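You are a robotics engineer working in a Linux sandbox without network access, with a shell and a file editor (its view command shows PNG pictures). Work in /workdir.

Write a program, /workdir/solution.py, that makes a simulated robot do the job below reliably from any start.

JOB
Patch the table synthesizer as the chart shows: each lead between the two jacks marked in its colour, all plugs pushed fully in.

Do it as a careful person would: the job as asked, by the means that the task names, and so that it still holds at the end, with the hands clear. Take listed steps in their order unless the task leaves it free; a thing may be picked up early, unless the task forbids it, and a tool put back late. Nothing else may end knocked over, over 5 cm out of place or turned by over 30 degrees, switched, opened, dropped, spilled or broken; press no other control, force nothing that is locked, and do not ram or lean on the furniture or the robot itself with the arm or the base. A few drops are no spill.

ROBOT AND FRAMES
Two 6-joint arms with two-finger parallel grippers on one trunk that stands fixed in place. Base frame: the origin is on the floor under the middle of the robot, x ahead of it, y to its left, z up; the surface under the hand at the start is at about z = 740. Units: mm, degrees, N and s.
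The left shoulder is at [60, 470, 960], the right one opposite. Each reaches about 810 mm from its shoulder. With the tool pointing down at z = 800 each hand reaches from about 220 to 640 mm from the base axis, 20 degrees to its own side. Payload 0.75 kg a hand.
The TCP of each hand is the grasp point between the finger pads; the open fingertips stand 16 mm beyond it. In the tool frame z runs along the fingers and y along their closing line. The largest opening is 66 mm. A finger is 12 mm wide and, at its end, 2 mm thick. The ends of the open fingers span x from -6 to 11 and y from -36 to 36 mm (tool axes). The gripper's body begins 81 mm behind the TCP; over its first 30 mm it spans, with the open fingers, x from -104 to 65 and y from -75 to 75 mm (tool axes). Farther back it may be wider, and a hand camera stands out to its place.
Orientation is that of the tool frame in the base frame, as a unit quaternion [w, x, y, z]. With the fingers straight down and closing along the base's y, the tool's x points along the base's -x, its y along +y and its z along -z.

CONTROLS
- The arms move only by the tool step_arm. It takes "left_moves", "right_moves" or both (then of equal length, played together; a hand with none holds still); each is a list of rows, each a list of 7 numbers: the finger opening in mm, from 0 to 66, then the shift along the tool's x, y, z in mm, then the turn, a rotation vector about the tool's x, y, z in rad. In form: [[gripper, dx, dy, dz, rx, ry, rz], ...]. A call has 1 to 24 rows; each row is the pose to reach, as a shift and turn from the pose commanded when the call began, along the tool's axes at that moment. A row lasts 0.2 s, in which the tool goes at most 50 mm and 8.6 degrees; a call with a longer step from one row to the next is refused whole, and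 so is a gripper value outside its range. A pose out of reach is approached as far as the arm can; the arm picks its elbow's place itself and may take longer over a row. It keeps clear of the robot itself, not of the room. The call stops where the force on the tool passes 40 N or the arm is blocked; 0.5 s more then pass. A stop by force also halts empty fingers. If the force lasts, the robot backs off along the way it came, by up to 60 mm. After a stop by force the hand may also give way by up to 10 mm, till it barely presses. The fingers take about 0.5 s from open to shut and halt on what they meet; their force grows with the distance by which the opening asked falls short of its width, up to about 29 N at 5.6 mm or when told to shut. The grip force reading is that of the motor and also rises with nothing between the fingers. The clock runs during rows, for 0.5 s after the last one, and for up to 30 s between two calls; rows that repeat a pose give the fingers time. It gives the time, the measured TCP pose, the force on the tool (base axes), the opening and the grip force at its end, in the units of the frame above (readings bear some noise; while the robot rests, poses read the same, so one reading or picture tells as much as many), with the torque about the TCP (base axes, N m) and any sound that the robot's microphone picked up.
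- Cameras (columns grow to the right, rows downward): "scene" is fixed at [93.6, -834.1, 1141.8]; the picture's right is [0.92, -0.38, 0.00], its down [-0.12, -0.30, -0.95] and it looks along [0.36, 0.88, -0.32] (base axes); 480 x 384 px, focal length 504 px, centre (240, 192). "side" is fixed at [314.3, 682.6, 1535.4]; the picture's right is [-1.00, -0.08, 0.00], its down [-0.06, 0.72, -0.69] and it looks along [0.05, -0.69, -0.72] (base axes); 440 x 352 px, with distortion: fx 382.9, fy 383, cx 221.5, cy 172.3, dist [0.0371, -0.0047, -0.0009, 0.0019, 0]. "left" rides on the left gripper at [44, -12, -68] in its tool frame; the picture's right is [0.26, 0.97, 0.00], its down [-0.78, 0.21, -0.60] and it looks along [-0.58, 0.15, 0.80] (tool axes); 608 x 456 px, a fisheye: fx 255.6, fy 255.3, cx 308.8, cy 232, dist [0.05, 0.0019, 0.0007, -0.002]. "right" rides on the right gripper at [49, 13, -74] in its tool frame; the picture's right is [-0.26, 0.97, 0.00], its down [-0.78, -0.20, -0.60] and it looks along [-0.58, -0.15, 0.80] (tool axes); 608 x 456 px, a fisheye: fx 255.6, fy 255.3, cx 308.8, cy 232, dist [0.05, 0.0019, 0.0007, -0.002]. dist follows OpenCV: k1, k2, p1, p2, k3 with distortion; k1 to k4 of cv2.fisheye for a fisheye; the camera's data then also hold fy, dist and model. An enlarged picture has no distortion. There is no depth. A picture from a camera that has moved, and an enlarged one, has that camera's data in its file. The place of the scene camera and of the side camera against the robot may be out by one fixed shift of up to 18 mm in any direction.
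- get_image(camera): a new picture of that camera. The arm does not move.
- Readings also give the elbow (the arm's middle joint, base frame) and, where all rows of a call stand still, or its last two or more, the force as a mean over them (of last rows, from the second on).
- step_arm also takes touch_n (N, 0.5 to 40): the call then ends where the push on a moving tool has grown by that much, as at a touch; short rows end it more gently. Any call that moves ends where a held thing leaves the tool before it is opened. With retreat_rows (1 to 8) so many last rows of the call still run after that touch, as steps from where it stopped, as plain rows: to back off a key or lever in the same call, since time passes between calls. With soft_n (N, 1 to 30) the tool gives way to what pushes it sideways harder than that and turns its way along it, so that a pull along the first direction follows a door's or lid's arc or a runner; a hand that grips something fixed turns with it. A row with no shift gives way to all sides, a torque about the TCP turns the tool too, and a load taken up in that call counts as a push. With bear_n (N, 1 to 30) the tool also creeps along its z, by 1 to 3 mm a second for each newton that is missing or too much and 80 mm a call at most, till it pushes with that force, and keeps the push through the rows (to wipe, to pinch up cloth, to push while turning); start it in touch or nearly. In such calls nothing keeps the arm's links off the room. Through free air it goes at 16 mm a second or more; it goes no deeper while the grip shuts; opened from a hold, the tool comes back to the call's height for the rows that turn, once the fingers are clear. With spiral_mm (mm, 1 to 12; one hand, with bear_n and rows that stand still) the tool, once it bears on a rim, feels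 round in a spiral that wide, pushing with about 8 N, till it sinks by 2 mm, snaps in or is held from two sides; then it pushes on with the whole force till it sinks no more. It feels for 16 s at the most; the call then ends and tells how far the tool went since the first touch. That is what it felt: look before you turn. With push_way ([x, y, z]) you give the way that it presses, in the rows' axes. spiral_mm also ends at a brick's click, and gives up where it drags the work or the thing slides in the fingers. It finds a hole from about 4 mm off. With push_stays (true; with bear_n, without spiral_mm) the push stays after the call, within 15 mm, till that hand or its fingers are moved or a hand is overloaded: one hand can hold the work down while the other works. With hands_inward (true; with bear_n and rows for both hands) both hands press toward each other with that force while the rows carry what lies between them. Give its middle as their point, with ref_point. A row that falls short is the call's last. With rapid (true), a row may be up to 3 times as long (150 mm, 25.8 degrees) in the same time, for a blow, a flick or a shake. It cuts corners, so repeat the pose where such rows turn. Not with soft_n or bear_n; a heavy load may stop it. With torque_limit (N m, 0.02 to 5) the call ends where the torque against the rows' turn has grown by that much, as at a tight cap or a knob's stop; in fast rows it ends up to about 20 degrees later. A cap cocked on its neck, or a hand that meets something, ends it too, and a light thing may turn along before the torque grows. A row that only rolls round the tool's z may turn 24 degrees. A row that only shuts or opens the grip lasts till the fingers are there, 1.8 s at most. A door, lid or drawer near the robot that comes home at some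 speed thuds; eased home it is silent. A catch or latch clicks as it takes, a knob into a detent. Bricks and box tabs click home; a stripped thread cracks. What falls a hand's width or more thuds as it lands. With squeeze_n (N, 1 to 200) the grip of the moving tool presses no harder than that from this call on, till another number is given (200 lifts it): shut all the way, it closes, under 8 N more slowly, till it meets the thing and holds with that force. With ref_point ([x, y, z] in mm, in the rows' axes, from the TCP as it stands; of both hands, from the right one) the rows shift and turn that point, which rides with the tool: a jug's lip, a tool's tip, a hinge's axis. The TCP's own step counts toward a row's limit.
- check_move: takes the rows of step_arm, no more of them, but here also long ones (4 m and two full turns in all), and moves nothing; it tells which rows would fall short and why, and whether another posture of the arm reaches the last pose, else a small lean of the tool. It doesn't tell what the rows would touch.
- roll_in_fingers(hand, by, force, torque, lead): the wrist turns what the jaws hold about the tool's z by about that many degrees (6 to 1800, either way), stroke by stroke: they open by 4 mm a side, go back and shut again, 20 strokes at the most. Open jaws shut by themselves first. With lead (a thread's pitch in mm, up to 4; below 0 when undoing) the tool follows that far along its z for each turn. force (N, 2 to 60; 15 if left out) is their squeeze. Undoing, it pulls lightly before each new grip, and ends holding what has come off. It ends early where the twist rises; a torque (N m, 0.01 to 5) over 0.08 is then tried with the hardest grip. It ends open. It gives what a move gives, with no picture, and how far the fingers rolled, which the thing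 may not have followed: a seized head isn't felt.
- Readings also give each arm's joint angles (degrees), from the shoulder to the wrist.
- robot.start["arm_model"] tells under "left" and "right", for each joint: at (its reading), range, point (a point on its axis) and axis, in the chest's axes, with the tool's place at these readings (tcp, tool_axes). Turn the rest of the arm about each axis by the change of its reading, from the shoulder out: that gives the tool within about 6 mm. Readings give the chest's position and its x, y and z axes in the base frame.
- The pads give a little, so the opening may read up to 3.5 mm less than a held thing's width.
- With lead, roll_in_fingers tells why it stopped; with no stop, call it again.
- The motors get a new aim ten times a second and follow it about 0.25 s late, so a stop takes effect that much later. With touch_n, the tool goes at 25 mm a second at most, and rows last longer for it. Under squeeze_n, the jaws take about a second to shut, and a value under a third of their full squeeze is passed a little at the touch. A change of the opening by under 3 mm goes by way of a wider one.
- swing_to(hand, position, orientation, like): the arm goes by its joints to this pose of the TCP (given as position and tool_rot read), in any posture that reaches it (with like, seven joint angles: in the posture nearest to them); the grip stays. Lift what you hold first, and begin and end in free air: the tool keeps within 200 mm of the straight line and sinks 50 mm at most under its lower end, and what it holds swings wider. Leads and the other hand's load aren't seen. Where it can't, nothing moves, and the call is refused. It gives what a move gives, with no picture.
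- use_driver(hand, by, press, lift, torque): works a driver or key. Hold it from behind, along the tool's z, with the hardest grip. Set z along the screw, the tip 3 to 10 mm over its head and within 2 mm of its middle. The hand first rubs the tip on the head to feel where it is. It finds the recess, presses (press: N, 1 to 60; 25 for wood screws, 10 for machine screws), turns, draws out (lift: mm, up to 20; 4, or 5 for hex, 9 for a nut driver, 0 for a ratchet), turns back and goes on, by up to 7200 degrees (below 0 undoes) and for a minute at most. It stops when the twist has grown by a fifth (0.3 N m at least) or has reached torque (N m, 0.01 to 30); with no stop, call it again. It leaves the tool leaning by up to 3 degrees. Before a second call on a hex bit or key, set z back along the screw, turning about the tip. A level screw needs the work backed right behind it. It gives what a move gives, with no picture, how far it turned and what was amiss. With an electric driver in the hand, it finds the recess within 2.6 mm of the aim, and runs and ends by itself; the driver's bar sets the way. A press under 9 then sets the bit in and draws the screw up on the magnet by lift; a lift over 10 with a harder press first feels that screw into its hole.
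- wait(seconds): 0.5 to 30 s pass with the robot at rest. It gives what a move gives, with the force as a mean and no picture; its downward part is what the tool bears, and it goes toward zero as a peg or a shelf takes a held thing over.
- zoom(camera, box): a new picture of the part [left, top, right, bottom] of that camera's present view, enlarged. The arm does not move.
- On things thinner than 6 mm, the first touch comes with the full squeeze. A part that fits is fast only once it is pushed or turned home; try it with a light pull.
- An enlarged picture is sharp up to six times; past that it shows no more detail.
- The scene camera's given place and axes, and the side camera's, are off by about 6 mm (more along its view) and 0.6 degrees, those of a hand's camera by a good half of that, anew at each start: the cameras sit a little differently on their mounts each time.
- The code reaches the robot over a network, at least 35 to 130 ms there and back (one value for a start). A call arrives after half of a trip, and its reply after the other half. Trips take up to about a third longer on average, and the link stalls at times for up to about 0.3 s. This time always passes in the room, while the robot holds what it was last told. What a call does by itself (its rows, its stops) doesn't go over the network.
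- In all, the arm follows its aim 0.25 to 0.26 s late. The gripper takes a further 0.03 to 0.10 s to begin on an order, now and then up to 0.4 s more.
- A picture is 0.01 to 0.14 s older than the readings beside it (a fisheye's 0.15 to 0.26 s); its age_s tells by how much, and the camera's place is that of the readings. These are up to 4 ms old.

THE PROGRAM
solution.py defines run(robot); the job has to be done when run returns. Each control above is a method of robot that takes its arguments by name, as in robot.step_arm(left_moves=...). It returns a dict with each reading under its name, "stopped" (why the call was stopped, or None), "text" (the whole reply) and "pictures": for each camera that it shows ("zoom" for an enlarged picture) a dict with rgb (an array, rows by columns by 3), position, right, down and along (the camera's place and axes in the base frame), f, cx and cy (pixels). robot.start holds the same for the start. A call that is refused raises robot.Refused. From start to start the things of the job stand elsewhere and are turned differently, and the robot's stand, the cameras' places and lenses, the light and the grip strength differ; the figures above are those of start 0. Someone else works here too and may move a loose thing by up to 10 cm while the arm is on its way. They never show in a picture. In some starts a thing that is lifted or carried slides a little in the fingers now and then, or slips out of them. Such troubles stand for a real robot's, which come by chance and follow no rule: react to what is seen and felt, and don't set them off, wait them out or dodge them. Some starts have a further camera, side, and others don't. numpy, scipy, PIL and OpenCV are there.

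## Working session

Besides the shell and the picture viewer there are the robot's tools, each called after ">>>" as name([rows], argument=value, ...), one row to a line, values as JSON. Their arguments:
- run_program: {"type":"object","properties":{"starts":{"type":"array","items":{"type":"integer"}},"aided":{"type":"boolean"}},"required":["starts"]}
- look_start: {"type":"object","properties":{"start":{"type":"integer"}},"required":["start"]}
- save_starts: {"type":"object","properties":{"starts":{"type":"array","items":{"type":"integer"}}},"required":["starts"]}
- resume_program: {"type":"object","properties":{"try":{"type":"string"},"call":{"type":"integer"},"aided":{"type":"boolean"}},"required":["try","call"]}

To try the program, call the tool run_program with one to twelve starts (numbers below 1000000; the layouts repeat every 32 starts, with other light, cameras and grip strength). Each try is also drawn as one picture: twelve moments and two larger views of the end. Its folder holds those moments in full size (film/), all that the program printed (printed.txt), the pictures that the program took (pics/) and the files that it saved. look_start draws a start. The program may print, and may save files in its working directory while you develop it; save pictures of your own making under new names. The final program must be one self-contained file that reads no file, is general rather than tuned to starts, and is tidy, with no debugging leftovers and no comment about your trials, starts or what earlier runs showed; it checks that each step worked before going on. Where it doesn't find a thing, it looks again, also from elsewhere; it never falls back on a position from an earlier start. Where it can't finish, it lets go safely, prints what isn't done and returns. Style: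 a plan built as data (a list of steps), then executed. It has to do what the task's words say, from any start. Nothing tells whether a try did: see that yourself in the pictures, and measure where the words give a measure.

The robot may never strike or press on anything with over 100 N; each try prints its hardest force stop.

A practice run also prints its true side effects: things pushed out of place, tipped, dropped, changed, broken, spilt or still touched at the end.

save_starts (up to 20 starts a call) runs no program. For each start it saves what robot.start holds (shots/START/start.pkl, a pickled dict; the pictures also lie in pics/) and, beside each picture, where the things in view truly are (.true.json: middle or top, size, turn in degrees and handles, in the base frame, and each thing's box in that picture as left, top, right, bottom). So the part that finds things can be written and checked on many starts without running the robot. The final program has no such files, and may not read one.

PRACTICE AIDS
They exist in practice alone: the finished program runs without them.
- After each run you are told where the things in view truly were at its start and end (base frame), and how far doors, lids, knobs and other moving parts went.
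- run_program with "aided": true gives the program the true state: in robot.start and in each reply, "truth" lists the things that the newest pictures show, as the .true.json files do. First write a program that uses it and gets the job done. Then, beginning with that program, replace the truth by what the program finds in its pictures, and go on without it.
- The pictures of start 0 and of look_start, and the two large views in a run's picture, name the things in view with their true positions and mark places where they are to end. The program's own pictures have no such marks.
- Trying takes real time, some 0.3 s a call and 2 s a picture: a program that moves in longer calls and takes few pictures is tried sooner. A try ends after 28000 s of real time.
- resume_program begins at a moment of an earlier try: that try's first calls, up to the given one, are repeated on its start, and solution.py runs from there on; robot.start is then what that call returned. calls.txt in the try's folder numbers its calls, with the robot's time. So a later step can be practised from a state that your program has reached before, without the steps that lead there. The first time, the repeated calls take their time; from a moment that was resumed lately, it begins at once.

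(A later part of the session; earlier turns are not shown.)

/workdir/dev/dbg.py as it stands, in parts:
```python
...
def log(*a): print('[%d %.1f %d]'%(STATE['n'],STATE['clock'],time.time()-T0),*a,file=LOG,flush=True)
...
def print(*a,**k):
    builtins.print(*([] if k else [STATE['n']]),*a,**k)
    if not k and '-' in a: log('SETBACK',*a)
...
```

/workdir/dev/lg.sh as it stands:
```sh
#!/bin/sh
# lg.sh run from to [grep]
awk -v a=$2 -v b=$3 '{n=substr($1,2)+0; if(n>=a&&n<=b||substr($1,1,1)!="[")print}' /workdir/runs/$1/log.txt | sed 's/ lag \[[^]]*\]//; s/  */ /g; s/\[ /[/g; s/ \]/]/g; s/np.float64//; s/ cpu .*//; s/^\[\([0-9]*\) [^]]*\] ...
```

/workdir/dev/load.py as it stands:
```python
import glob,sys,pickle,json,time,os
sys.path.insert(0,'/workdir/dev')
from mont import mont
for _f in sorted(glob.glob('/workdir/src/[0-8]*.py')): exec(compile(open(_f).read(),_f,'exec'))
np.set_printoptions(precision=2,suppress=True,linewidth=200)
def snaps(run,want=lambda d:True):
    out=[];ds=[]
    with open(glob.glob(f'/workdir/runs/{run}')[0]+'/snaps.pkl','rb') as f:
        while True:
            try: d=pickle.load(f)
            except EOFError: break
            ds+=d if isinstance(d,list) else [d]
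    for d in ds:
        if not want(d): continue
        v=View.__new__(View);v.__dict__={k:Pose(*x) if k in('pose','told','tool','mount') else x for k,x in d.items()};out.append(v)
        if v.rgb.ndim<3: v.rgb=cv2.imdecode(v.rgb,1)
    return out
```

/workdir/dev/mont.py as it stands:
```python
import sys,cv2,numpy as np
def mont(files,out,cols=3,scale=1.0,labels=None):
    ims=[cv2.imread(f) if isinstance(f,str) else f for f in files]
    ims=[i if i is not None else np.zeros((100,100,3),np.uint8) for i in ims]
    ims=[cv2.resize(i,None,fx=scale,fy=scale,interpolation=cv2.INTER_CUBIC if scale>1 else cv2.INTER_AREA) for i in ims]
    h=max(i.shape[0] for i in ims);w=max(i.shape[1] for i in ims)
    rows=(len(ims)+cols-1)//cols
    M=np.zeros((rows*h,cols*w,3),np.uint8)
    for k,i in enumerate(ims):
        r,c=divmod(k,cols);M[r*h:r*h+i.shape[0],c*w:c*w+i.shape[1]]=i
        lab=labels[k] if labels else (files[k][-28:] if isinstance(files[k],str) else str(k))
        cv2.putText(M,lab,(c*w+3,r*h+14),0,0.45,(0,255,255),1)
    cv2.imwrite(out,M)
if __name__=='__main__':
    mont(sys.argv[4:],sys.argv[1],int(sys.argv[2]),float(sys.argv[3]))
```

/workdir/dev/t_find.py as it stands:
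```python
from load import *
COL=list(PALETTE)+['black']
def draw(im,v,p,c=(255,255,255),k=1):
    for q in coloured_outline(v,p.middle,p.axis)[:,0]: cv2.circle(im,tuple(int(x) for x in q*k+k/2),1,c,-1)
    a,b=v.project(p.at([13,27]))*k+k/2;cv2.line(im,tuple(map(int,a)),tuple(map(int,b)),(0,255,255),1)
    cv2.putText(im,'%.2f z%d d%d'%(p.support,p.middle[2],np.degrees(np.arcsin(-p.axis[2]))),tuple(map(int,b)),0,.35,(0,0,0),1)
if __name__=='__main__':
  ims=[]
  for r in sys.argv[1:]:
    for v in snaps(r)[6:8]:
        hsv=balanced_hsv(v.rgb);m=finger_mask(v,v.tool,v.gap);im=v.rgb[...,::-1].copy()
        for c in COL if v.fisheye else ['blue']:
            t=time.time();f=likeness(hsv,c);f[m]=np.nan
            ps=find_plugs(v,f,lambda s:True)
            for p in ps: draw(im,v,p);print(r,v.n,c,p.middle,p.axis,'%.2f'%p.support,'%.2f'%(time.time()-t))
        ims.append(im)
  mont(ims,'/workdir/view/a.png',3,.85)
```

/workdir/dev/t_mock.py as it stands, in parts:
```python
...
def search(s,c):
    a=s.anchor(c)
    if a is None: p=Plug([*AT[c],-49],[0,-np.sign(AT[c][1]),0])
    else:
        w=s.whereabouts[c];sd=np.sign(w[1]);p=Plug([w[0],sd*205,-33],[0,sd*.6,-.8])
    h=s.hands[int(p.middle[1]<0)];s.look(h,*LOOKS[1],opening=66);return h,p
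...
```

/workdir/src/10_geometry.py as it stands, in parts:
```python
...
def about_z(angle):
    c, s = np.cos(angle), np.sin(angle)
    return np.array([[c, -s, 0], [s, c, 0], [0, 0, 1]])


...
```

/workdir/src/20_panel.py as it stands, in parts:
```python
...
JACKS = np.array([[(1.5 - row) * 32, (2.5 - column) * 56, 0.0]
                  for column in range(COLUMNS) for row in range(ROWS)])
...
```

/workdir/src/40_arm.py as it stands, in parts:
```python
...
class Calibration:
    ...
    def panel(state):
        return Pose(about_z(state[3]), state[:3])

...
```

```bash
cd /workdir/dev; W=200 sh lg.sh 018_start38 504 561 | sed 's/array//g; s/strain 0.0//; s/gap.*{/{/; s/.pace.: //; s/.push.: //' | cut -c1-150; python3 show.py 018_start38 504-510 518-520 547-549
```

```text
504 << held_plug [l, Plug([5.5 0. 8.2] [0.71 0. 0.7] th45 s0.00)] -> Plug([5.6 -0.3 8.9] [0.71 -0.01 0.71] th45 s0.51)
504 >> seat [l, Plug([5.6 -0.3 8.9] [0.71 -0.01 0.71] th45 s0.51), 16, blue]
505 l move [38.7 -71.9 59.2] err [-2.2 -0.7 -0.2] [0.3 0.1 -0.5] F [1.7, -2.1, 1.9] {'rest': 1, 32}
506 l bearings True [0.5 -0. 0.1] [0.01 -0.06 0.12] (0.5, 1.5) panel [473.2 -1. 795.6] 3.78
507 l move [52.3 -83.9 35.9] err [2.3 2.8 0.6] [0.4 -0.4 -0.] F [-7.9, 7.0, 2.1] {15, 'rest': 1}
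508 l bearings True [0.2 -0.2 0.3] [-0.02 -0.01 0.02] (0.5, 1.5) panel [473.1 -0.9 795.6] 3.77
509 << held_plug [l, Plug([5.6 -0.3 8.9] [0.71 -0.01 0.71] th45 s0.51)] -> Plug([5.5 -0.2 9.2] [0.76 -0.01 0.65] th49 s0.64)
510 l move [53. -87. 38.6] err [3.2 -0.5 7.8] [-0.3 -0.5 0.] F [7.9, -6.2, 0.7] {3}
511 l move [53.9 -86.2 33.2] err [4.1 0.3 6.4] [-0.1 -1.1 0.] F [5.1, -0.8, 6.7] {3, ([-0., -0., -2.])}
512 l move [52.6 -85.1 28.4] err [2.8 1.3 1.7] [0.5 -1. -0.6] F [1.9, 1.9, 8.6] {3, ([-2.5 , -0.29, -3.])}
513 l move [52.2 -85.2 28.3] err [2.5 1.2 1.6] [0.4 -0.7 -0.3] F [4.9, -0.1, 7.5] {3, ([-2.5, -2.4, -4.])}
514 l move [52.3 -85.6 28.4] err [2.5 0.8 1.7] [0.3 -0.8 -0.2] F [7.1, -1.8, 7.0] {3, ([-2.5 , -2.13, -5.])}
515 l move [51.9 -85.4 27.6] err [2.1 1. 0.9] [0.5 -1.1 -0.4] F [10.3, -4.9, 10.4] {3, ([-2.5 , -1.56, -7.])}
515 << ease_in [l, Plug([5.5 -0.2 9.2] [0.76 -0.01 0.65] th49 s0.64), -60, [48. -84. 0.]] -> False
516 l move [52. -84.1 38.1] err [0.1 1.2 -4.5] [0.7 0.2 0.1] F [-1.7, 0.8, -3.8] {15, ([0., 0., 0.])}
517 l move [48.7 -85.6 29.7] err [-0.9 0.8 -6.] [0.6 0.3 0.2] F [-5.6, 5.9, 1.4] {15, 'rest': 1}
518 l bearings True [0.1 -0.1 -0.] [-0.02 -0.07 0.02] (0.5, 1.5) panel [473. -0.8 795.7] 3.75
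519 << held_plug [l, Plug([5.5 -0.2 9.2] [0.76 -0.01 0.65] th49 s0.64)] -> Plug([5.5 -0.2 9.2] [0.76 -0.01 0.65] th50 s0.62)
520 l move [49.2 -86.9 31.7] err [-0.5 -0.5 1.] [0.1 0.1 0.1] F [-1.6, 1.2, 0.4] {3}
521 l move [50.4 -86.7 26.9] err [0.7 -0.3 0.1] [0.3 -0.4 -0.] F [-4.6, 5.0, 7.9] {3, ([-0., -0., -2.])}
522 l move [49.8 -87.3 27.3] err [0.1 -0.8 1.4] [0.2 -0.4 -0.5] F [-1.6, 1.7, 4.7] {3, ([-1.47, 0.24, -3.])}
523 l move [50.6 -87.1 27.8] err [0.9 -0.7 1.6] [0.3 -0.4 -0.3] F [4.6, -3.7, 1.9] {3, ([-0.43, 1.04, -4.])}
524 l move [49.5 -86.6 27.8] err [-0.1 -0.2 1.1] [0.3 -0.2 -0.4] F [2.6, -2.4, 2.4] {3, ([-1.62, 0.7 , -5.])}
525 l move [49.9 -86.6 26.] err [0.2 -0.1 -0.8] [0. -0.5 -0.3] F [4.0, -4.0, 8.5] {3, ([0.04, 0.01, -7.])}
525 << ease_in [l, Plug([5.5 -0.2 9.2] [0.76 -0.01 0.65] th50 s0.62), -60, [48. -84. 0.]] -> False
526 l move [48.6 -87.3 38.5] err [-1.2 -0.7 -2.4] [0.1 0.3 -0.2] F [-1.0, 1.8, -3.4] {15, ([0., 0., 0.])}
527 l move [50.1 -85.5 31.1] err [0.5 0.9 -4.6] [0.3 0.5 0.2] F [-6.1, 6.0, 1.3] {15, 'rest': 1}
528 l bearings True [0.3 -0.2 0.3] [0.03 -0.01 0.07] (0.5, 1.5) panel [472.8 -0.7 795.7] 3.71
529 << held_plug [l, Plug([5.5 -0.2 9.2] [0.76 -0.01 0.65] th50 s0.62)] -> Plug([5.4 -0.2 9.6] [0.78 -0.01 0.63] th51 s0.64)
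530 l move [51.2 -87.2 32.8] err [0.7 -1. 1.8] [-0.2 -0.6 0.] F [7.5, -5.2, -2.4] {3}
531 l move [50.1 -86.7 29.5] err [-0.3 -0.5 2.5] [-0. -0.5 -0.4] F [-5.1, 3.8, 6.5] {3, ([-0., -0., -2.])}
532 l move [50.8 -86.9 28.8] err [0.3 -0.7 1.8] [-0.1 -0.4 -0.5] F [-5.0, 4.8, 7.4] {3, ([0.05, 0.81, -3.])}
533 l move [50.9 -86.7 27.4] err [0.4 -0.5 0.4] [-0.1 -0.6 -0.4] F [7.2, -3.5, 8.6] {3, ([-0.8 , 1.11, -4.])}
534 l move [50.8 -86.3 27.3] err [0.3 -0.1 0.9] [0.2 -0.7 -0.4] F [-0.2, 1.2, 9.1] {3, ([-1.17, 0.91, -5.])}
535 l move [49.9 -87.1 27.4] err [-0.5 -0.9 1.1] [0.1 -0.7 -0.8] F [2.5, -0.3, 8.6] {3, ([-1.07, 0.06, -7.])}
535 << ease_in [l, Plug([5.4 -0.2 9.6] [0.78 -0.01 0.63] th51 s0.64), -60, [49. -84. 0.]] -> False
536 l move [48.5 -86.8 44.1] err [-1.3 0.4 1.7] [-0.2 0.2 -0.2] F [3.7, -3.1, -2.5] {15, ([0., 0., 0.])}
537 l move [47.9 -84.7 33.1] err [-1.4 1.4 -2.8] [0.3 0.3 0.1] F [-6.9, 5.1, 1.7] {15, 'rest': 1}
538 l bearings True [-0.1 0.1 0.] [-0.05 -0.05 -0.06] (0.5, 1.5) panel [472.9 -0.8 795.7] 3.75
539 << held_plug [l, Plug([5.4 -0.2 9.6] [0.78 -0.01 0.63] th51 s0.64)] -> Plug([5.3 -0.1 9.6] [0.79 -0.01 0.62] th52 s0.63)
540 l move [48.3 -86.5 32.] err [-0.5 -1.2 1.] [0. -0. -0.4] F [1.8, -1.0, 2.3] {3}
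541 l move [50.1 -86.2 30.1] err [1.1 -0.9 3.1] [-0.3 -0.6 0.] F [2.0, -1.6, 5.7] {3, ([-0., -0., -2.])}
542 l move [48.7 -86.3 29.1] err [-0.1 -1. 2.1] [-0.3 -0.2 -0.2] F [1.7, -1.8, 7.1] {3, ([-2.29, 1.68, -3.])}
543 l move [48.8 -85.9 28.8] err [-0.1 -0.7 1.8] [-0.2 -0.3 -0.2] F [1.6, -1.1, 7.6] {3, ([0. , 1.82, -4.])}
544 l move [49.2 -85.7 28.7] err [0.3 -0.4 1.7] [-0.1 -0.6 -0.4] F [-1.6, 2.4, 8.6] {3, ([-0.14, 1.23, -5.])}
545 l move [48.1 -85.3 27.2] err [-0.8 -0.1 0.2] [0.4 -0.6 -0.4] F [-3.1, 3.4, 11.0] {3, ([-0.97, 0.8 , -7.])}
545 << ease_in [l, Plug([5.3 -0.1 9.6] [0.79 -0.01 0.62] th52 s0.63), -60, [47.5 -83.13 0.]] -> False
546 l move [47.3 -84.9 40.7] err [-0.8 0.4 -1.5] [0. 0.3 -0.] F [-0.7, 1.6, -3.3] {15, ([0., 0., 0.])}
547 l move [50.4 -85. 34.8] err [1. 1.1 -1.1] [0.2 0.1 0.2] F [-0.6, 0.4, 0.6] {15, 'rest': 1}
548 l bearings True [-0.1 0. 0.1] [0.07 -0.07 0.05] (0.5, 1.5) panel [473. -0.8 795.7] 3.71
549 << held_plug [l, Plug([5.3 -0.1 9.6] [0.79 -0.01 0.62] th52 s0.63)] -> Plug([5.4 -0.2 9.5] [0.76 -0. 0.65] th50 s0.65)
550 l move [48.2 -86.9 30.5] err [-0.8 0.2 -0.3] [-0.1 -0.1 0.] F [-6.5, 5.6, 1.6] {3}
551 l move [48.3 -87.2 27.1] err [-0.7 -0.1 0.3] [-0. -0. -0.1] F [-6.1, 5.7, 5.0] {3, ([-0., -0., -2.])}
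552 l move [49.1 -86.7 26.8] err [0.1 0.3 0.7] [0.1 -0.2 0.] F [-4.5, 4.0, 4.0] {3, ([1.03, 0.2 , -3.])}
553 l move [48.8 -87.5 26.9] err [-0.2 -0.4 1.] [-0.1 -0.1 -0.1] F [-2.2, 3.2, 5.2] {3, ([-0.36, -0.58, -4.])}
554 l move [49.6 -86.6 25.6] err [0.6 0.5 -0.2] [0.3 -0.4 -0.3] F [-4.7, 4.2, 6.8] {3, ([0.23, 0.65, -5.])}
555 l move [49.6 -87.1 24.9] err [0.6 0. 0.2] [-0. -0.4 -0.4] F [1.8, -0.4, 9.9] {3, ([-1.26, -0.96, -7.])}
555 << ease_in [l, Plug([5.4 -0.2 9.5] [0.76 -0. 0.65] th50 s0.65), -60, [47.5 -84.87 0.]] -> True
556 l move [49.9 -87.4 19.7] err [0.9 -0.2 5.8] [-0.2 -0.6 -0.4] F [-4.2, 4.4, 15.1] {3, ([-0., -0., -10.])}
557 l move [50. -87.6 18.7] err [0.9 -0.5 4.8] [0. -0.7 -0.4] F [0.7, 0.8, 18.1] {3, ([-0., -0., -16.])}
558 l move [49.3 -87.1 16.3] err [0.1 -0. 2.4] [0.5 -1.3 -0.8] F [6.7, -5.8, 28.1] {3, ([-0., -0., -22.])}
559 l move [44.8 -82.2 18.2] err [-4.2 4.5 -37.8] [2. 1.8 -0.1] F [14.5, -14.6, -14.2] {8, ([0., 0., 0.])}
560 TEXT stops so far: 3, the hardest at 40 N | stopped in row 3 (left hand): the force on the tool passed its limit at 40 N (the readings are from af
560 l move [40.4 -77.7 18.2] err [-0.4 -6.5 -41.2] [-0. 0.2 -0.9] F [-2.2, 1.1, -2.4] {'rest': 1, 32}
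560 SETBACK patch blue - the left hand was stopped on its way
561 >> recover [blue]
```

View /workdir/view/a.png

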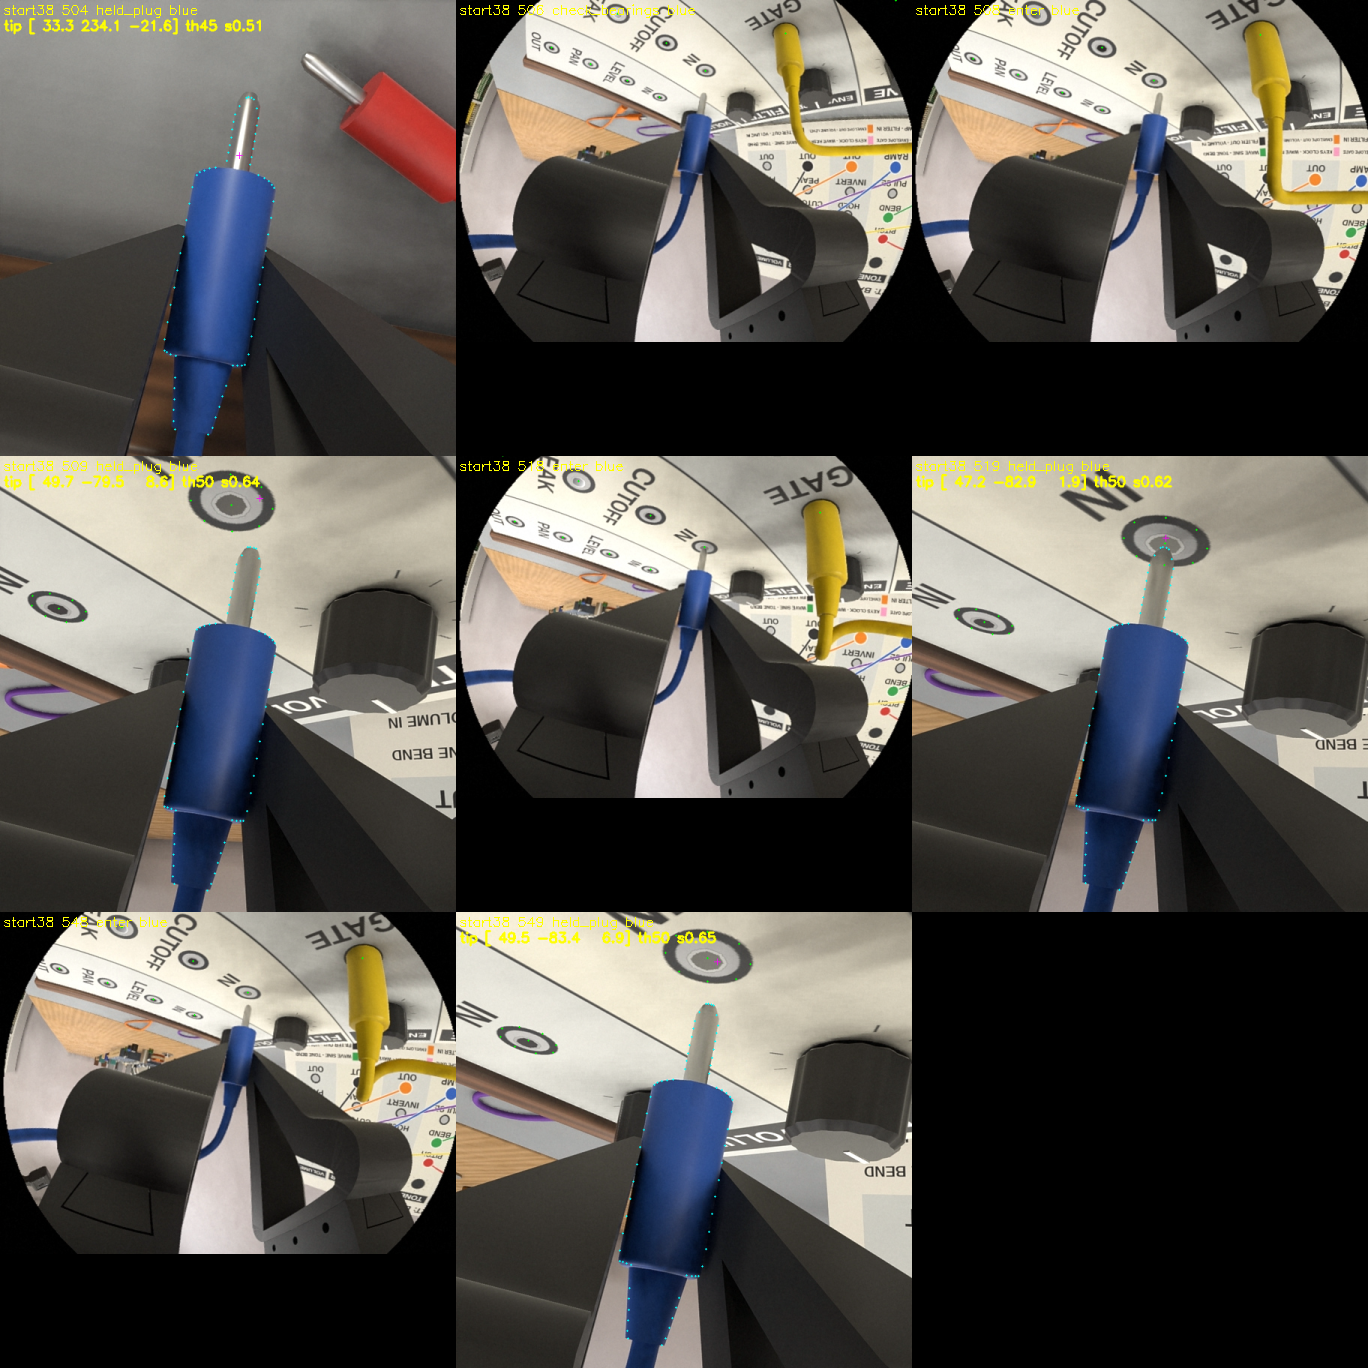

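```bash
cd /workdir/dev; cat > st_seat.py <<'EOF'
import re,sys,glob,numpy as np
from load import JACKS,about_z
for run in sorted(sum([glob.glob(f'/workdir/runs/{a}*') for a in sys.argv[1:]],[])):
    out=[];cur=None;panel=None
    for l in open(run+'/log.txt'):
        m=re.search(r'panel \[\s*(\S+)\s+(\S+)\s+(\S+?)\s*\] (\S+)',l)
        if m: panel=[float(x) for x in m.groups()]
        m=re.search(r'^\[(\d+).*>> seat \[(.), .*th(-?\d+).*\), (\d+)',l)
        if m:
            p=about_z(np.radians(panel[3]))@JACKS[int(m[4])]+panel[:3];r=np.hypot(p[0]-60,p[1]-(470 if m[2]=='l' else -470))
            cur=[f'{m[4]}{m[2]} r{r:.0f} th{m[3]}',''];out.append(cur);k=0
        if cur:
            m=re.search(r"'pace': 3, 'push': array\(\[.*,\s*(-\d+)",l)
            if m: k=-int(m[1])
            m=re.search(r'<< ease_in .*\), (-?\d+), .*-> (.)',l)
            if m: cur[1]+=m[2]+(f'{k} f{m[1]}' if m[2]=='T' else '')
            if '<< seat' in l: cur[1]+=f' s{k}';cur=None
            elif 'SETBACK' in l: cur[1]+=' X';cur=None
    print(run[-11:],' | '.join(' '.join(c) for c in out))
EOF
python3 st_seat.py 014 016 017 018
```

```text
014_start14 
014_start19 
/014_start2 
014_start29 Traceback (most recent call last):
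  File "/workdir/dev/st_seat.py", line 10, in <module>
    p=about_z(np.radians(panel[3]))@JACKS[int(m[4])]+panel[:3];r=np.hypot(p[0]-60,p[1]-(470 if m[2]=='l' else -470))
                         ~~~~~^^^
TypeError: 'NoneType' object is not subscriptable
```

```bash
cd /workdir/dev; sed -i 's/cur=None;panel=None/cur=None;panel=[450,0,795,0]/' st_seat.py; python3 st_seat.py 016 017 018;  W=200 sh lg.sh 018_start38 696 764 | sed 's/array//g; s/strain 0.0//; s/.pace.: //; s/.push.: //' | grep -v grasp| cut -c1-160
```

```text
016_start14 8r r663 th40 T3 f12 s16 | 0r r751 th47 T3 f42 s10 | 1l r523 th42 T4 f-6 s10 | 12l r663 th35 T2 f-18 s10 | 11l r559 th41 T3 f-18 s10 | 16l r706 th42 T3 f-18 s10 | 20r r548 th41 T3 f12 s22 | 19r r516 th40 T3 f12 s16 | 21r r523 th19  X | 21r r523 th48  X | 21r r523 th43  X | 3l r475 th32 T3 f-6 s10 | 5l r560 th35 T3 f0 s16 | 9r r643 th46 T3 f24 s16 | 6r r668 th42 T5 f6 s10 | 17r r560 th41 T3 f6 s10 | 7r r651 th43 FT5 f12T4 f12 s16
016_start19 8r r663 th41 T3 f12 s10 | 0r r751 th37  X | 0r r751 th40 T2 f54 s10 | 1l r523 th40 T2 f-18 s10 | 12l r663 th50  X | 12l r663 th38 T2 f-18 s10 | 11l r559 th40 T3 f-18 s10 | 16l r706 th42 T3 f-24 s10 | 20r r548 th39 T4 f0 s10 | 20r r548 th37 FFFT7 f6 s10 | 19r r516 th40 FT4 f12T4 f12T4 f12 X | 19r r516 th47 T4 f0T3 f0T3 f0 X | 21r r523 th42 T3 f6 s10 | 21r r523 th36 FFFFF X | 21r r523 th40 T7 f0T5 f0FFFFF X | 3l r475 th44 T4 f-12 s10
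/016_start2 11l r559 th42 T4 f-18 s10 | 16l r706 th37 T2 f-48 s10 | 20r r548 th39 T3 f6 s10 | 19r r516 th42 T5 f12 s10 | 21r r523 th40 T4 f0T3 f0 s10 | 15r r559 th42 FFFT4 f12 s16 | 8r r663 th39 FFFFF X | 8r r663 th41 FFFFF X | 8r r663 th42 FFFFF X | 1l r523 th40 FFFFT2 f-12 s10 | 12l r663 th40 FFFFF X | 12l r663 th41 FFFFF X | 3l r475 th46 FFFT4 f0 s10 | 5l r560 th46 FFFFT7 f0 s10
016_start29 8r r663 th41 T2 f12 s10 | 0r r751 th38 T4 f18 s10 | 1l r523 th43 T3 f-18 s10 | 12r r622 th34 T3 f12 s10 | 11l r559 th41 T5 f-18 s10 | 16r r584 th44 T5 f0 s10 | 20r r548 th40 T4 f-6 s10 | 19r r516 th40 T3 f0 s10 | 21r r523 th47 T4 f60 s10 | 15r r559 th44 T3 f0 s10 | 3l r475 th35 T3 f-18 s10 | 5l r560 th39 T3 f-18 s10 | 9r r643 th40 FT3 f-6 s16 | 6r r668 th45 T3 f0 s10 | 17r r560 th39 T3 f0 s10 | 7r r651 th38 T3 f12 s10
696 << plugs_near [r, [16.83 -202.17 -49.5], purple] -> [Plug([14.2 -211.3 -37.] [-0.55 -0.52 -0.66] th-140 s0.95)]
696 << search [purple] -> [r, Plug([14.2 -211.3 -37.] [-0.55 -0.52 -0.66] th-140 s0.95)]
696 >> pick [r, Plug([14.2 -211.3 -37.] [-0.55 -0.52 -0.66] th-140 s0.95), purple]
697 r move [25. -210.4 -11.5] err [-1.2 1.1 -0.9] [-0.3 0.6 0.1] F [-9.0, -3.3, 1.1] gap 31.6 0.1  {'rest': 1, 'opening': 32}
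698 << plugs_near [r, [14.22 -211.3 -37.03], purple] -> [Plug([14.9 -212. -36.2] [-0.54 -0.52 -0.66] th-140 s0.97)]
698 << sight [r, Plug([14.2 -211.3 -37.] [-0.55 -0.52 -0.66] th-140 s0.95), purple] -> Plug([14.9 -212. -36.2] [-0.54 -0.52 -0.66] th-140 s0.97)
699 r move [24.1 -209. -21.2] err [2.7 1.7 1.3] [0.1 -0.2 -0.2] F [10.4, 4.3, -2.0] gap 20.7 0.0  {'opening': 21, 12}
700 r move [14.2 -209.4 -41.3] err [-0.2 -0.4 -2.3] [0.2 -0.2 0.4] F [9.8, 4.1, -2.9] gap 20.7 0.1  {8, ([0., 0., 0.])}
701 r move [15.1 -207.6 -38.5] err [0.7 1.4 0.5] [0.5 -0.3 0.3] F [-5.5, -3.4, -0.5] gap 20.7 0.0  {8, ([0.15, 0.38, 2.])}
702 << plugs_near [r, [14.91 -211.99 -36.2], purple] -> [Plug([15. -212.1 -35.8] [-0.54 -0.51 -0.67] th-141 s0.95)]
702 << sight [r, Plug([14.9 -212. -36.2] [-0.54 -0.52 -0.66] th-140 s0.97), purple] -> Plug([15. -212.1 -35.8] [-0.54 -0.51 -0.67] th-141 s0.95)
703 r move [15.5 -206.9 -37.1] err [0. 0. 0.] [0. 0. 0.] F [-5.5, -2.7, 0.8] gap 10.9 20.3  {'opening': 0, 'squeeze_n': 200}
704 r move [18.5 -208. -5.7] err [-0.9 -0.1 -2.8] [-0. 0.1 0.] F [-1.1, -0.1, -2.6] gap 10.9 20.3  {20}
704 << pick [r, Plug([14.2 -211.3 -37.] [-0.55 -0.52 -0.66] th-140 s0.95), purple] -> 40.1
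705 << held_plug [r, Plug([5.7 0. 7.9] [0.64 0. 0.77] th40 s0.00)] -> Plug([8.1 0.4 8.8] [0.64 -0. 0.76] th40 s0.43)
705 >> seat [r, Plug([8.1 0.4 8.8] [0.64 -0. 0.76] th40 s0.43), 7, purple]
707 r move [-59.8 78.1 58.2] err [0.1 -1.5 -2.4] [-0.4 -0.2 -0.] F [0.8, 2.1, 1.5] gap 10.9 20.1  {'rest': 1, 32}
708 r bearings True [1.1 0.6 0.6] [0.09 0.05 0.05] (0.5, 1.5) panel [486.7 5.9 795.9] -1.36
709 r move [-49.5 87.4 41.5] err [-6.7 2.1 5.] [0.2 -0.3 0.5] F [-9.4, -12.8, 6.1] gap 10.9 20.3  {15, 'rest': 1}
710 r bearings True [0.3 0.4 0.8] [0.13 0.08 0.01] (0.5, 1.5) panel [486.5 5.7 795.9] -1.35
711 << held_plug [r, Plug([8.1 0.4 8.8] [0.64 -0. 0.76] th40 s0.43)] -> Plug([8.4 0.3 8.8] [0.73 -0.01 0.68] th47 s0.61)
712 r move [-46.9 89.4 42.6] err [-4. 3.9 10.1] [0.7 -0.2 0.4] F [-3.6, 3.3, 4.7] gap 10.9 20.6  {3}
713 r move [-45.1 90.6 42.2] err [-2.4 5.1 13.7] [0.9 -1. 0.6] F [-14.2, -14.4, 15.0] gap 10.9 19.7  {3, ([-0., -0., -2.])}
714 r move [-44.1 89.1 42.] err [-1.4 3.7 13.5] [0.4 -1.2 0.6] F [-10.1, -7.4, 15.5] gap 10.9 20.5  {3, ([2.5, -2.5, -3.])}
715 r move [-42.4 89. 39.9] err [0.4 3.5 11.4] [0.6 -1. 0.6] F [-5.3, 1.0, 13.5] gap 11.5 19.7  {3, ([0.92, -2.5 , -4.])}
716 r move [-40.3 85. 32.1] err [2.4 -0.3 3.6] [-0.1 -0.8 0.1] F [-1.7, 2.6, 12.2] gap 7.6 20.1  {3, ([-1.57, -2.5 , -5.])}
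717 r move [-40.3 85.1 32.] err [2.4 -0.1 3.5] [-0.4 -0.9 0.2] F [-2.0, -2.6, 12.1] gap 7.6 19.7  {3, ([-2.5 , 0.53, -7.])}
717 << ease_in [r, Plug([8.4 0.3 8.8] [0.73 -0.01 0.68] th47 s0.61), 18, [-48. 84. 0.]] -> False
718 r move [-40.6 84.6 40.2] err [-0.2 -0.5 -6.8] [-0.2 0.2 -0.] F [-0.5, 0.0, -2.6] gap 7.6 20.3  {15, ([0., 0., 0.])}
719 r move [-40. 84.9 36.2] err [2.8 -0.3 -1.2] [-0. -0.3 -0.3] F [-1.4, 0.1, 2.0] gap 7.6 20.2  {15, 'rest': 1}
720 r bearings True [0. 0.1 0.9] [0.1 0.13 0.12] (0.5, 1.5) panel [486.4 5.5 796.] -1.42
720 SETBACK patch purple - the fingers stand 7.6 mm apart, which is not a plug
721 >> recover [purple]
722 r move [-40.5 85.1 35.5] err [-0.4 -0. -0.7] [-0.1 0.1 0.1] F [-3.0, -3.0, 0.9] gap 7.6 19.8  {([0., 0., 0.])}
723 r move [-38.6 83.9 35.8] err [0. 0. 0.] [0. 0. 0.] F [-0.3, -0.6, 0.1] gap 21.6 0.0  {'opening': 21}
724 r move [-99. 60.3 124.2] err [2.1 -3. -3.] [-0.4 -0.3 -0.1] F [0.0, -0.4, -2.2] gap 21.6 0.1  {25}
725 r move [-98.5 60.6 125.1] err [0.6 0.2 0.9] [0.3 0.2 0.] F [1.4, 3.7, 0.2] gap 21.6 0.0  
726 r move [-97.7 58. 148.8] err [1.4 -2.3 -1.2] [-0.2 0.2 -0.] F [-3.6, -6.1, -1.4] gap 21.6 0.1  
726 << recover [purple] -> None
726 >> plug_in [purple]
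726 >> search [purple]
727 r move [33.7 -228.4 138.5] err [1. -0.1 -1.2] [0.5 0.2 -0.1] F [0.7, -0.3, 2.1] gap 66.1 0.0  {'rest': 1, 'opening': 66}
730 r move [37.1 -290.8 141.2] err [-0.2 0.6 -1.5] [0.5 0.3 0.] F [2.2, 0.7, 1.6] gap 66.1 0.0  {'rest': 1, 'opening': 66}
732 r move [-88.6 -207.4 142.1] err [0.2 -0.2 -1.5] [-0. -0.1 0.] F [0.3, 1.2, 2.1] gap 66.1 0.1  {'rest': 1, 'opening': 66}
734 r move [22.8 -121.6 172.5] err [-0.3 -1.6 -1.6] [-0.2 0.4 0.3] F [-6.5, -4.4, -2.4] gap 66.1 0.0  {'rest': 1, 'opening': 66}
735 r bearings True [0. -0.6 -0.4] [-0.08 -0.02 -0.07] (0.5, 1.5) panel [486.4 5.9 796.] -1.39
736 << plugs_near [r, [29.66 73.01 6.], purple] -> []
736 << search [purple] -> None
736 >> pull_out [r, 17]
737 r move [-1.7 -88.9 41.1] err [0.3 -1. 1.9] [-0.2 -0.2 -0.2] F [-3.1, -3.4, 1.7] gap 20.7 0.1  {'rest': 1, 'opening': 21}
738 r bearings True [-1.4 0.3 -0.6] [-0.03 0.07 0.09] (0.5, 1.5) panel [487.1 5.6 796.] -1.37
739 r move [20.3 -82.4 11.3] err [0.4 0.8 -1.1] [-0. 0. -0.3] F [-4.3, -3.5, 1.0] gap 20.7 0.0  {8, ([0., 0., 0.])}
740 r move [21.7 -82.2 11.4] err [0. 0. 0.] [0. 0. 0.] F [-3.9, -2.9, 3.6] gap 10.9 19.7  {'opening': 0, 'squeeze_n': 200}
741 r move [16.9 -83.9 13.8] err [-4.5 -1.3 -37.5] [-2. 2.1 0.] F [12.6, 13.4, -15.4] gap 11.2 20.3  {6, ([0., 0., 0.])}
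742 << held_plug [r, Plug([5.7 0. 7.9] [0.64 0. 0.77] th40 s0.00)] -> Plug([5.2 0.2 8.5] [0.63 0.06 0.77] th39 s0.44)
742 << pull_out [r, 17] -> Plug([5.2 0.2 8.5] [0.63 0.06 0.77] th39 s0.44)
742 >> hang_out [r, 10.0, -240.0]
743 TEXT stops so far: 6, the hardest at 40 N | stopped in row 5 (right hand): the arm was blocked; the commanded pose is now the measured one
743 r move [8.9 -85.2 16.3] err [-7.4 0.3 -253.4] [-6.4 3.8 -6.5] F [0.4, 1.2, 5.8] gap 10.9 19.6  {30}
743 SETBACK patch purple - the lead could not be lifted
744 >> recover [purple]
745 r move [2.7 -87.5 20.1] err [-5.8 -1.8 -36.] [-2.2 2. 0.1] F [10.6, 12.2, -13.7] gap 11.5 20.1  {'squeeze_n': 200, 15}
746 TEXT stops so far: 6, the hardest at 40 N | stopped in row 4 (right hand): the held thing left the tool; the commanded pose is now the measured one
746 r move [2.8 -87.1 73.8] err [-1.8 153.3 -46.8] [-4.1 -23.2 14.5] F [0.6, -0.4, 0.6] gap 0.0 15.3  {32}
747 r move [2.6 -87.6 72.3] err [-0.2 -0.5 -1.5] [0. -0.1 0.] F [0.1, -0.1, 0.2] gap 0.0 15.4  {([0., 0., 0.])}
748 r move [1.5 -87.3 69.5] err [0. 0. 0.] [0. 0. 0.] F [2.5, 2.1, 1.2] gap 21.0 0.0  {'opening': 21}
749 r move [-49. -91.7 166.1] err [-1.4 -1.3 -8.8] [-0.6 0.3 0.2] F [-0.3, -0.7, -3.6] gap 21.0 0.0  {25}
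750 r move [-50. -91.7 164.1] err [-0.9 -0. -2.] [0.1 0. 0.2] F [2.2, 3.6, 1.3] gap 21.0 0.1  
751 r move [-50.7 -93.2 160.4] err [-1.6 -1.4 -5.7] [-0.5 0.1 0.2] F [-6.5, -5.1, -2.3] gap 21.0 0.1  
751 << recover [purple] -> None
751 >> plug_in [purple]
751 >> search [purple]
752 r move [32. -227.7 136.6] err [-0.6 0.7 -3.1] [0. 0.3 0.1] F [0.0, 0.8, 2.4] gap 66.1 0.0  {'rest': 1, 'opening': 66}
754 << plugs_near [r, [10.58 -74.47 6.], purple] -> [Plug([10.7 -81.4 11.8] [-0.01 -0.06 -1.] th-180 s0.92)]
754 << search [purple] -> [r, Plug([10.7 -81.4 11.8] [-0.01 -0.06 -1.] th-180 s0.92)]
754 >> pick [r, Plug([10.7 -81.4 11.8] [-0.01 -0.06 -1.] th-180 s0.92), purple]
755 r move [6.2 -92.1 36.2] err [1.2 0.6 -1.5] [-0.2 0.1 0.] F [1.1, 0.5, 2.3] gap 31.9 0.0  {'rest': 1, 'opening': 32}
756 << plugs_near [r, [10.69 -81.36 11.78], purple] -> [Plug([11.2 -84.8 13.9] [-0.04 -0.05 -1.] th-178 s0.95)]
756 << sight [r, Plug([10.7 -81.4 11.8] [-0.01 -0.06 -1.] th-180 s0.92), purple] -> Plug([11.2 -84.8 13.9] [-0.04 -0.05 -1.] th-178 s0.95)
757 r move [7.7 -89.8 26.1] err [-1.1 -0.2 -1.9] [-0.3 0.2 0.4] F [-5.1, -4.6, 0.3] gap 21.0 0.0  {'opening': 21, 12}
758 r move [13. -80.8 12.2] err [-0.1 0.2 -0.5] [-0. 0.3 -0.1] F [-5.2, -4.3, 1.4] gap 21.0 0.0  {8, ([0., 0., 0.])}
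759 << plugs_near [r, [11.18 -84.84 13.89], purple] -> [Plug([10.8 -84.8 14.2] [-0.04 -0.05 -1.] th-178 s0.94)]
759 << sight [r, Plug([11.2 -84.8 13.9] [-0.04 -0.05 -1.] th-178 s0.95), purple] -> Plug([10.8 -84.8 14.2] [-0.04 -0.05 -1.] th-178 s0.94)
760 r move [13.8 -80.5 12.5] err [0. 0. 0.] [0. 0. 0.] F [-3.9, -4.7, 2.7] gap 10.9 19.9  {'opening': 0, 'squeeze_n': 200}
761 r move [9.5 -86.4 15.6] err [-1.6 -1. -30.3] [-1.3 1.6 -0.4] F [18.8, 17.5, -14.8] gap 11.2 19.9  {20}
761 << pick [r, Plug([10.7 -81.4 11.8] [-0.01 -0.06 -1.] th-180 s0.92), purple] -> 35.9
762 << held_plug [r, Plug([6. 0. 7.8] [0.59 0. 0.81] th36 s0.00)] -> Plug([5.5 0.3 9.9] [0.44 -0.01 0.9] th26 s0.51)
762 >> hang_out [r, 10.0, -240.0]
763 TEXT stops so far: 7, the hardest at 40 N | stopped in row 5 (right hand): the arm was blocked; the commanded pose is now the measured one
763 r move [2.7 -94.8 25.6] err [-2.8 -8.3 -243.4] [-8.2 15.5 33.5] F [-2.1, -3.1, 2.9] gap 0.0 14.9  {30}
763 SETBACK patch purple - the lead could not be lifted
764 >> recover [purple]Traceback (most recent call last):
  File "/workdir/dev/st_seat.py", line 5, in <module>
    for l in open(run+'/log.txt'):
             ~~~~^^^^^^^^^^^^^^^^
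FileNotFoundError: [Errno 2] No such file or directory: '/workdir/runs/017_start14/log.txt'
```

```bash
cd /workdir/dev; python3 show.py 018_start38 705-720 737-742 754-756
```

```text
(no output)
```

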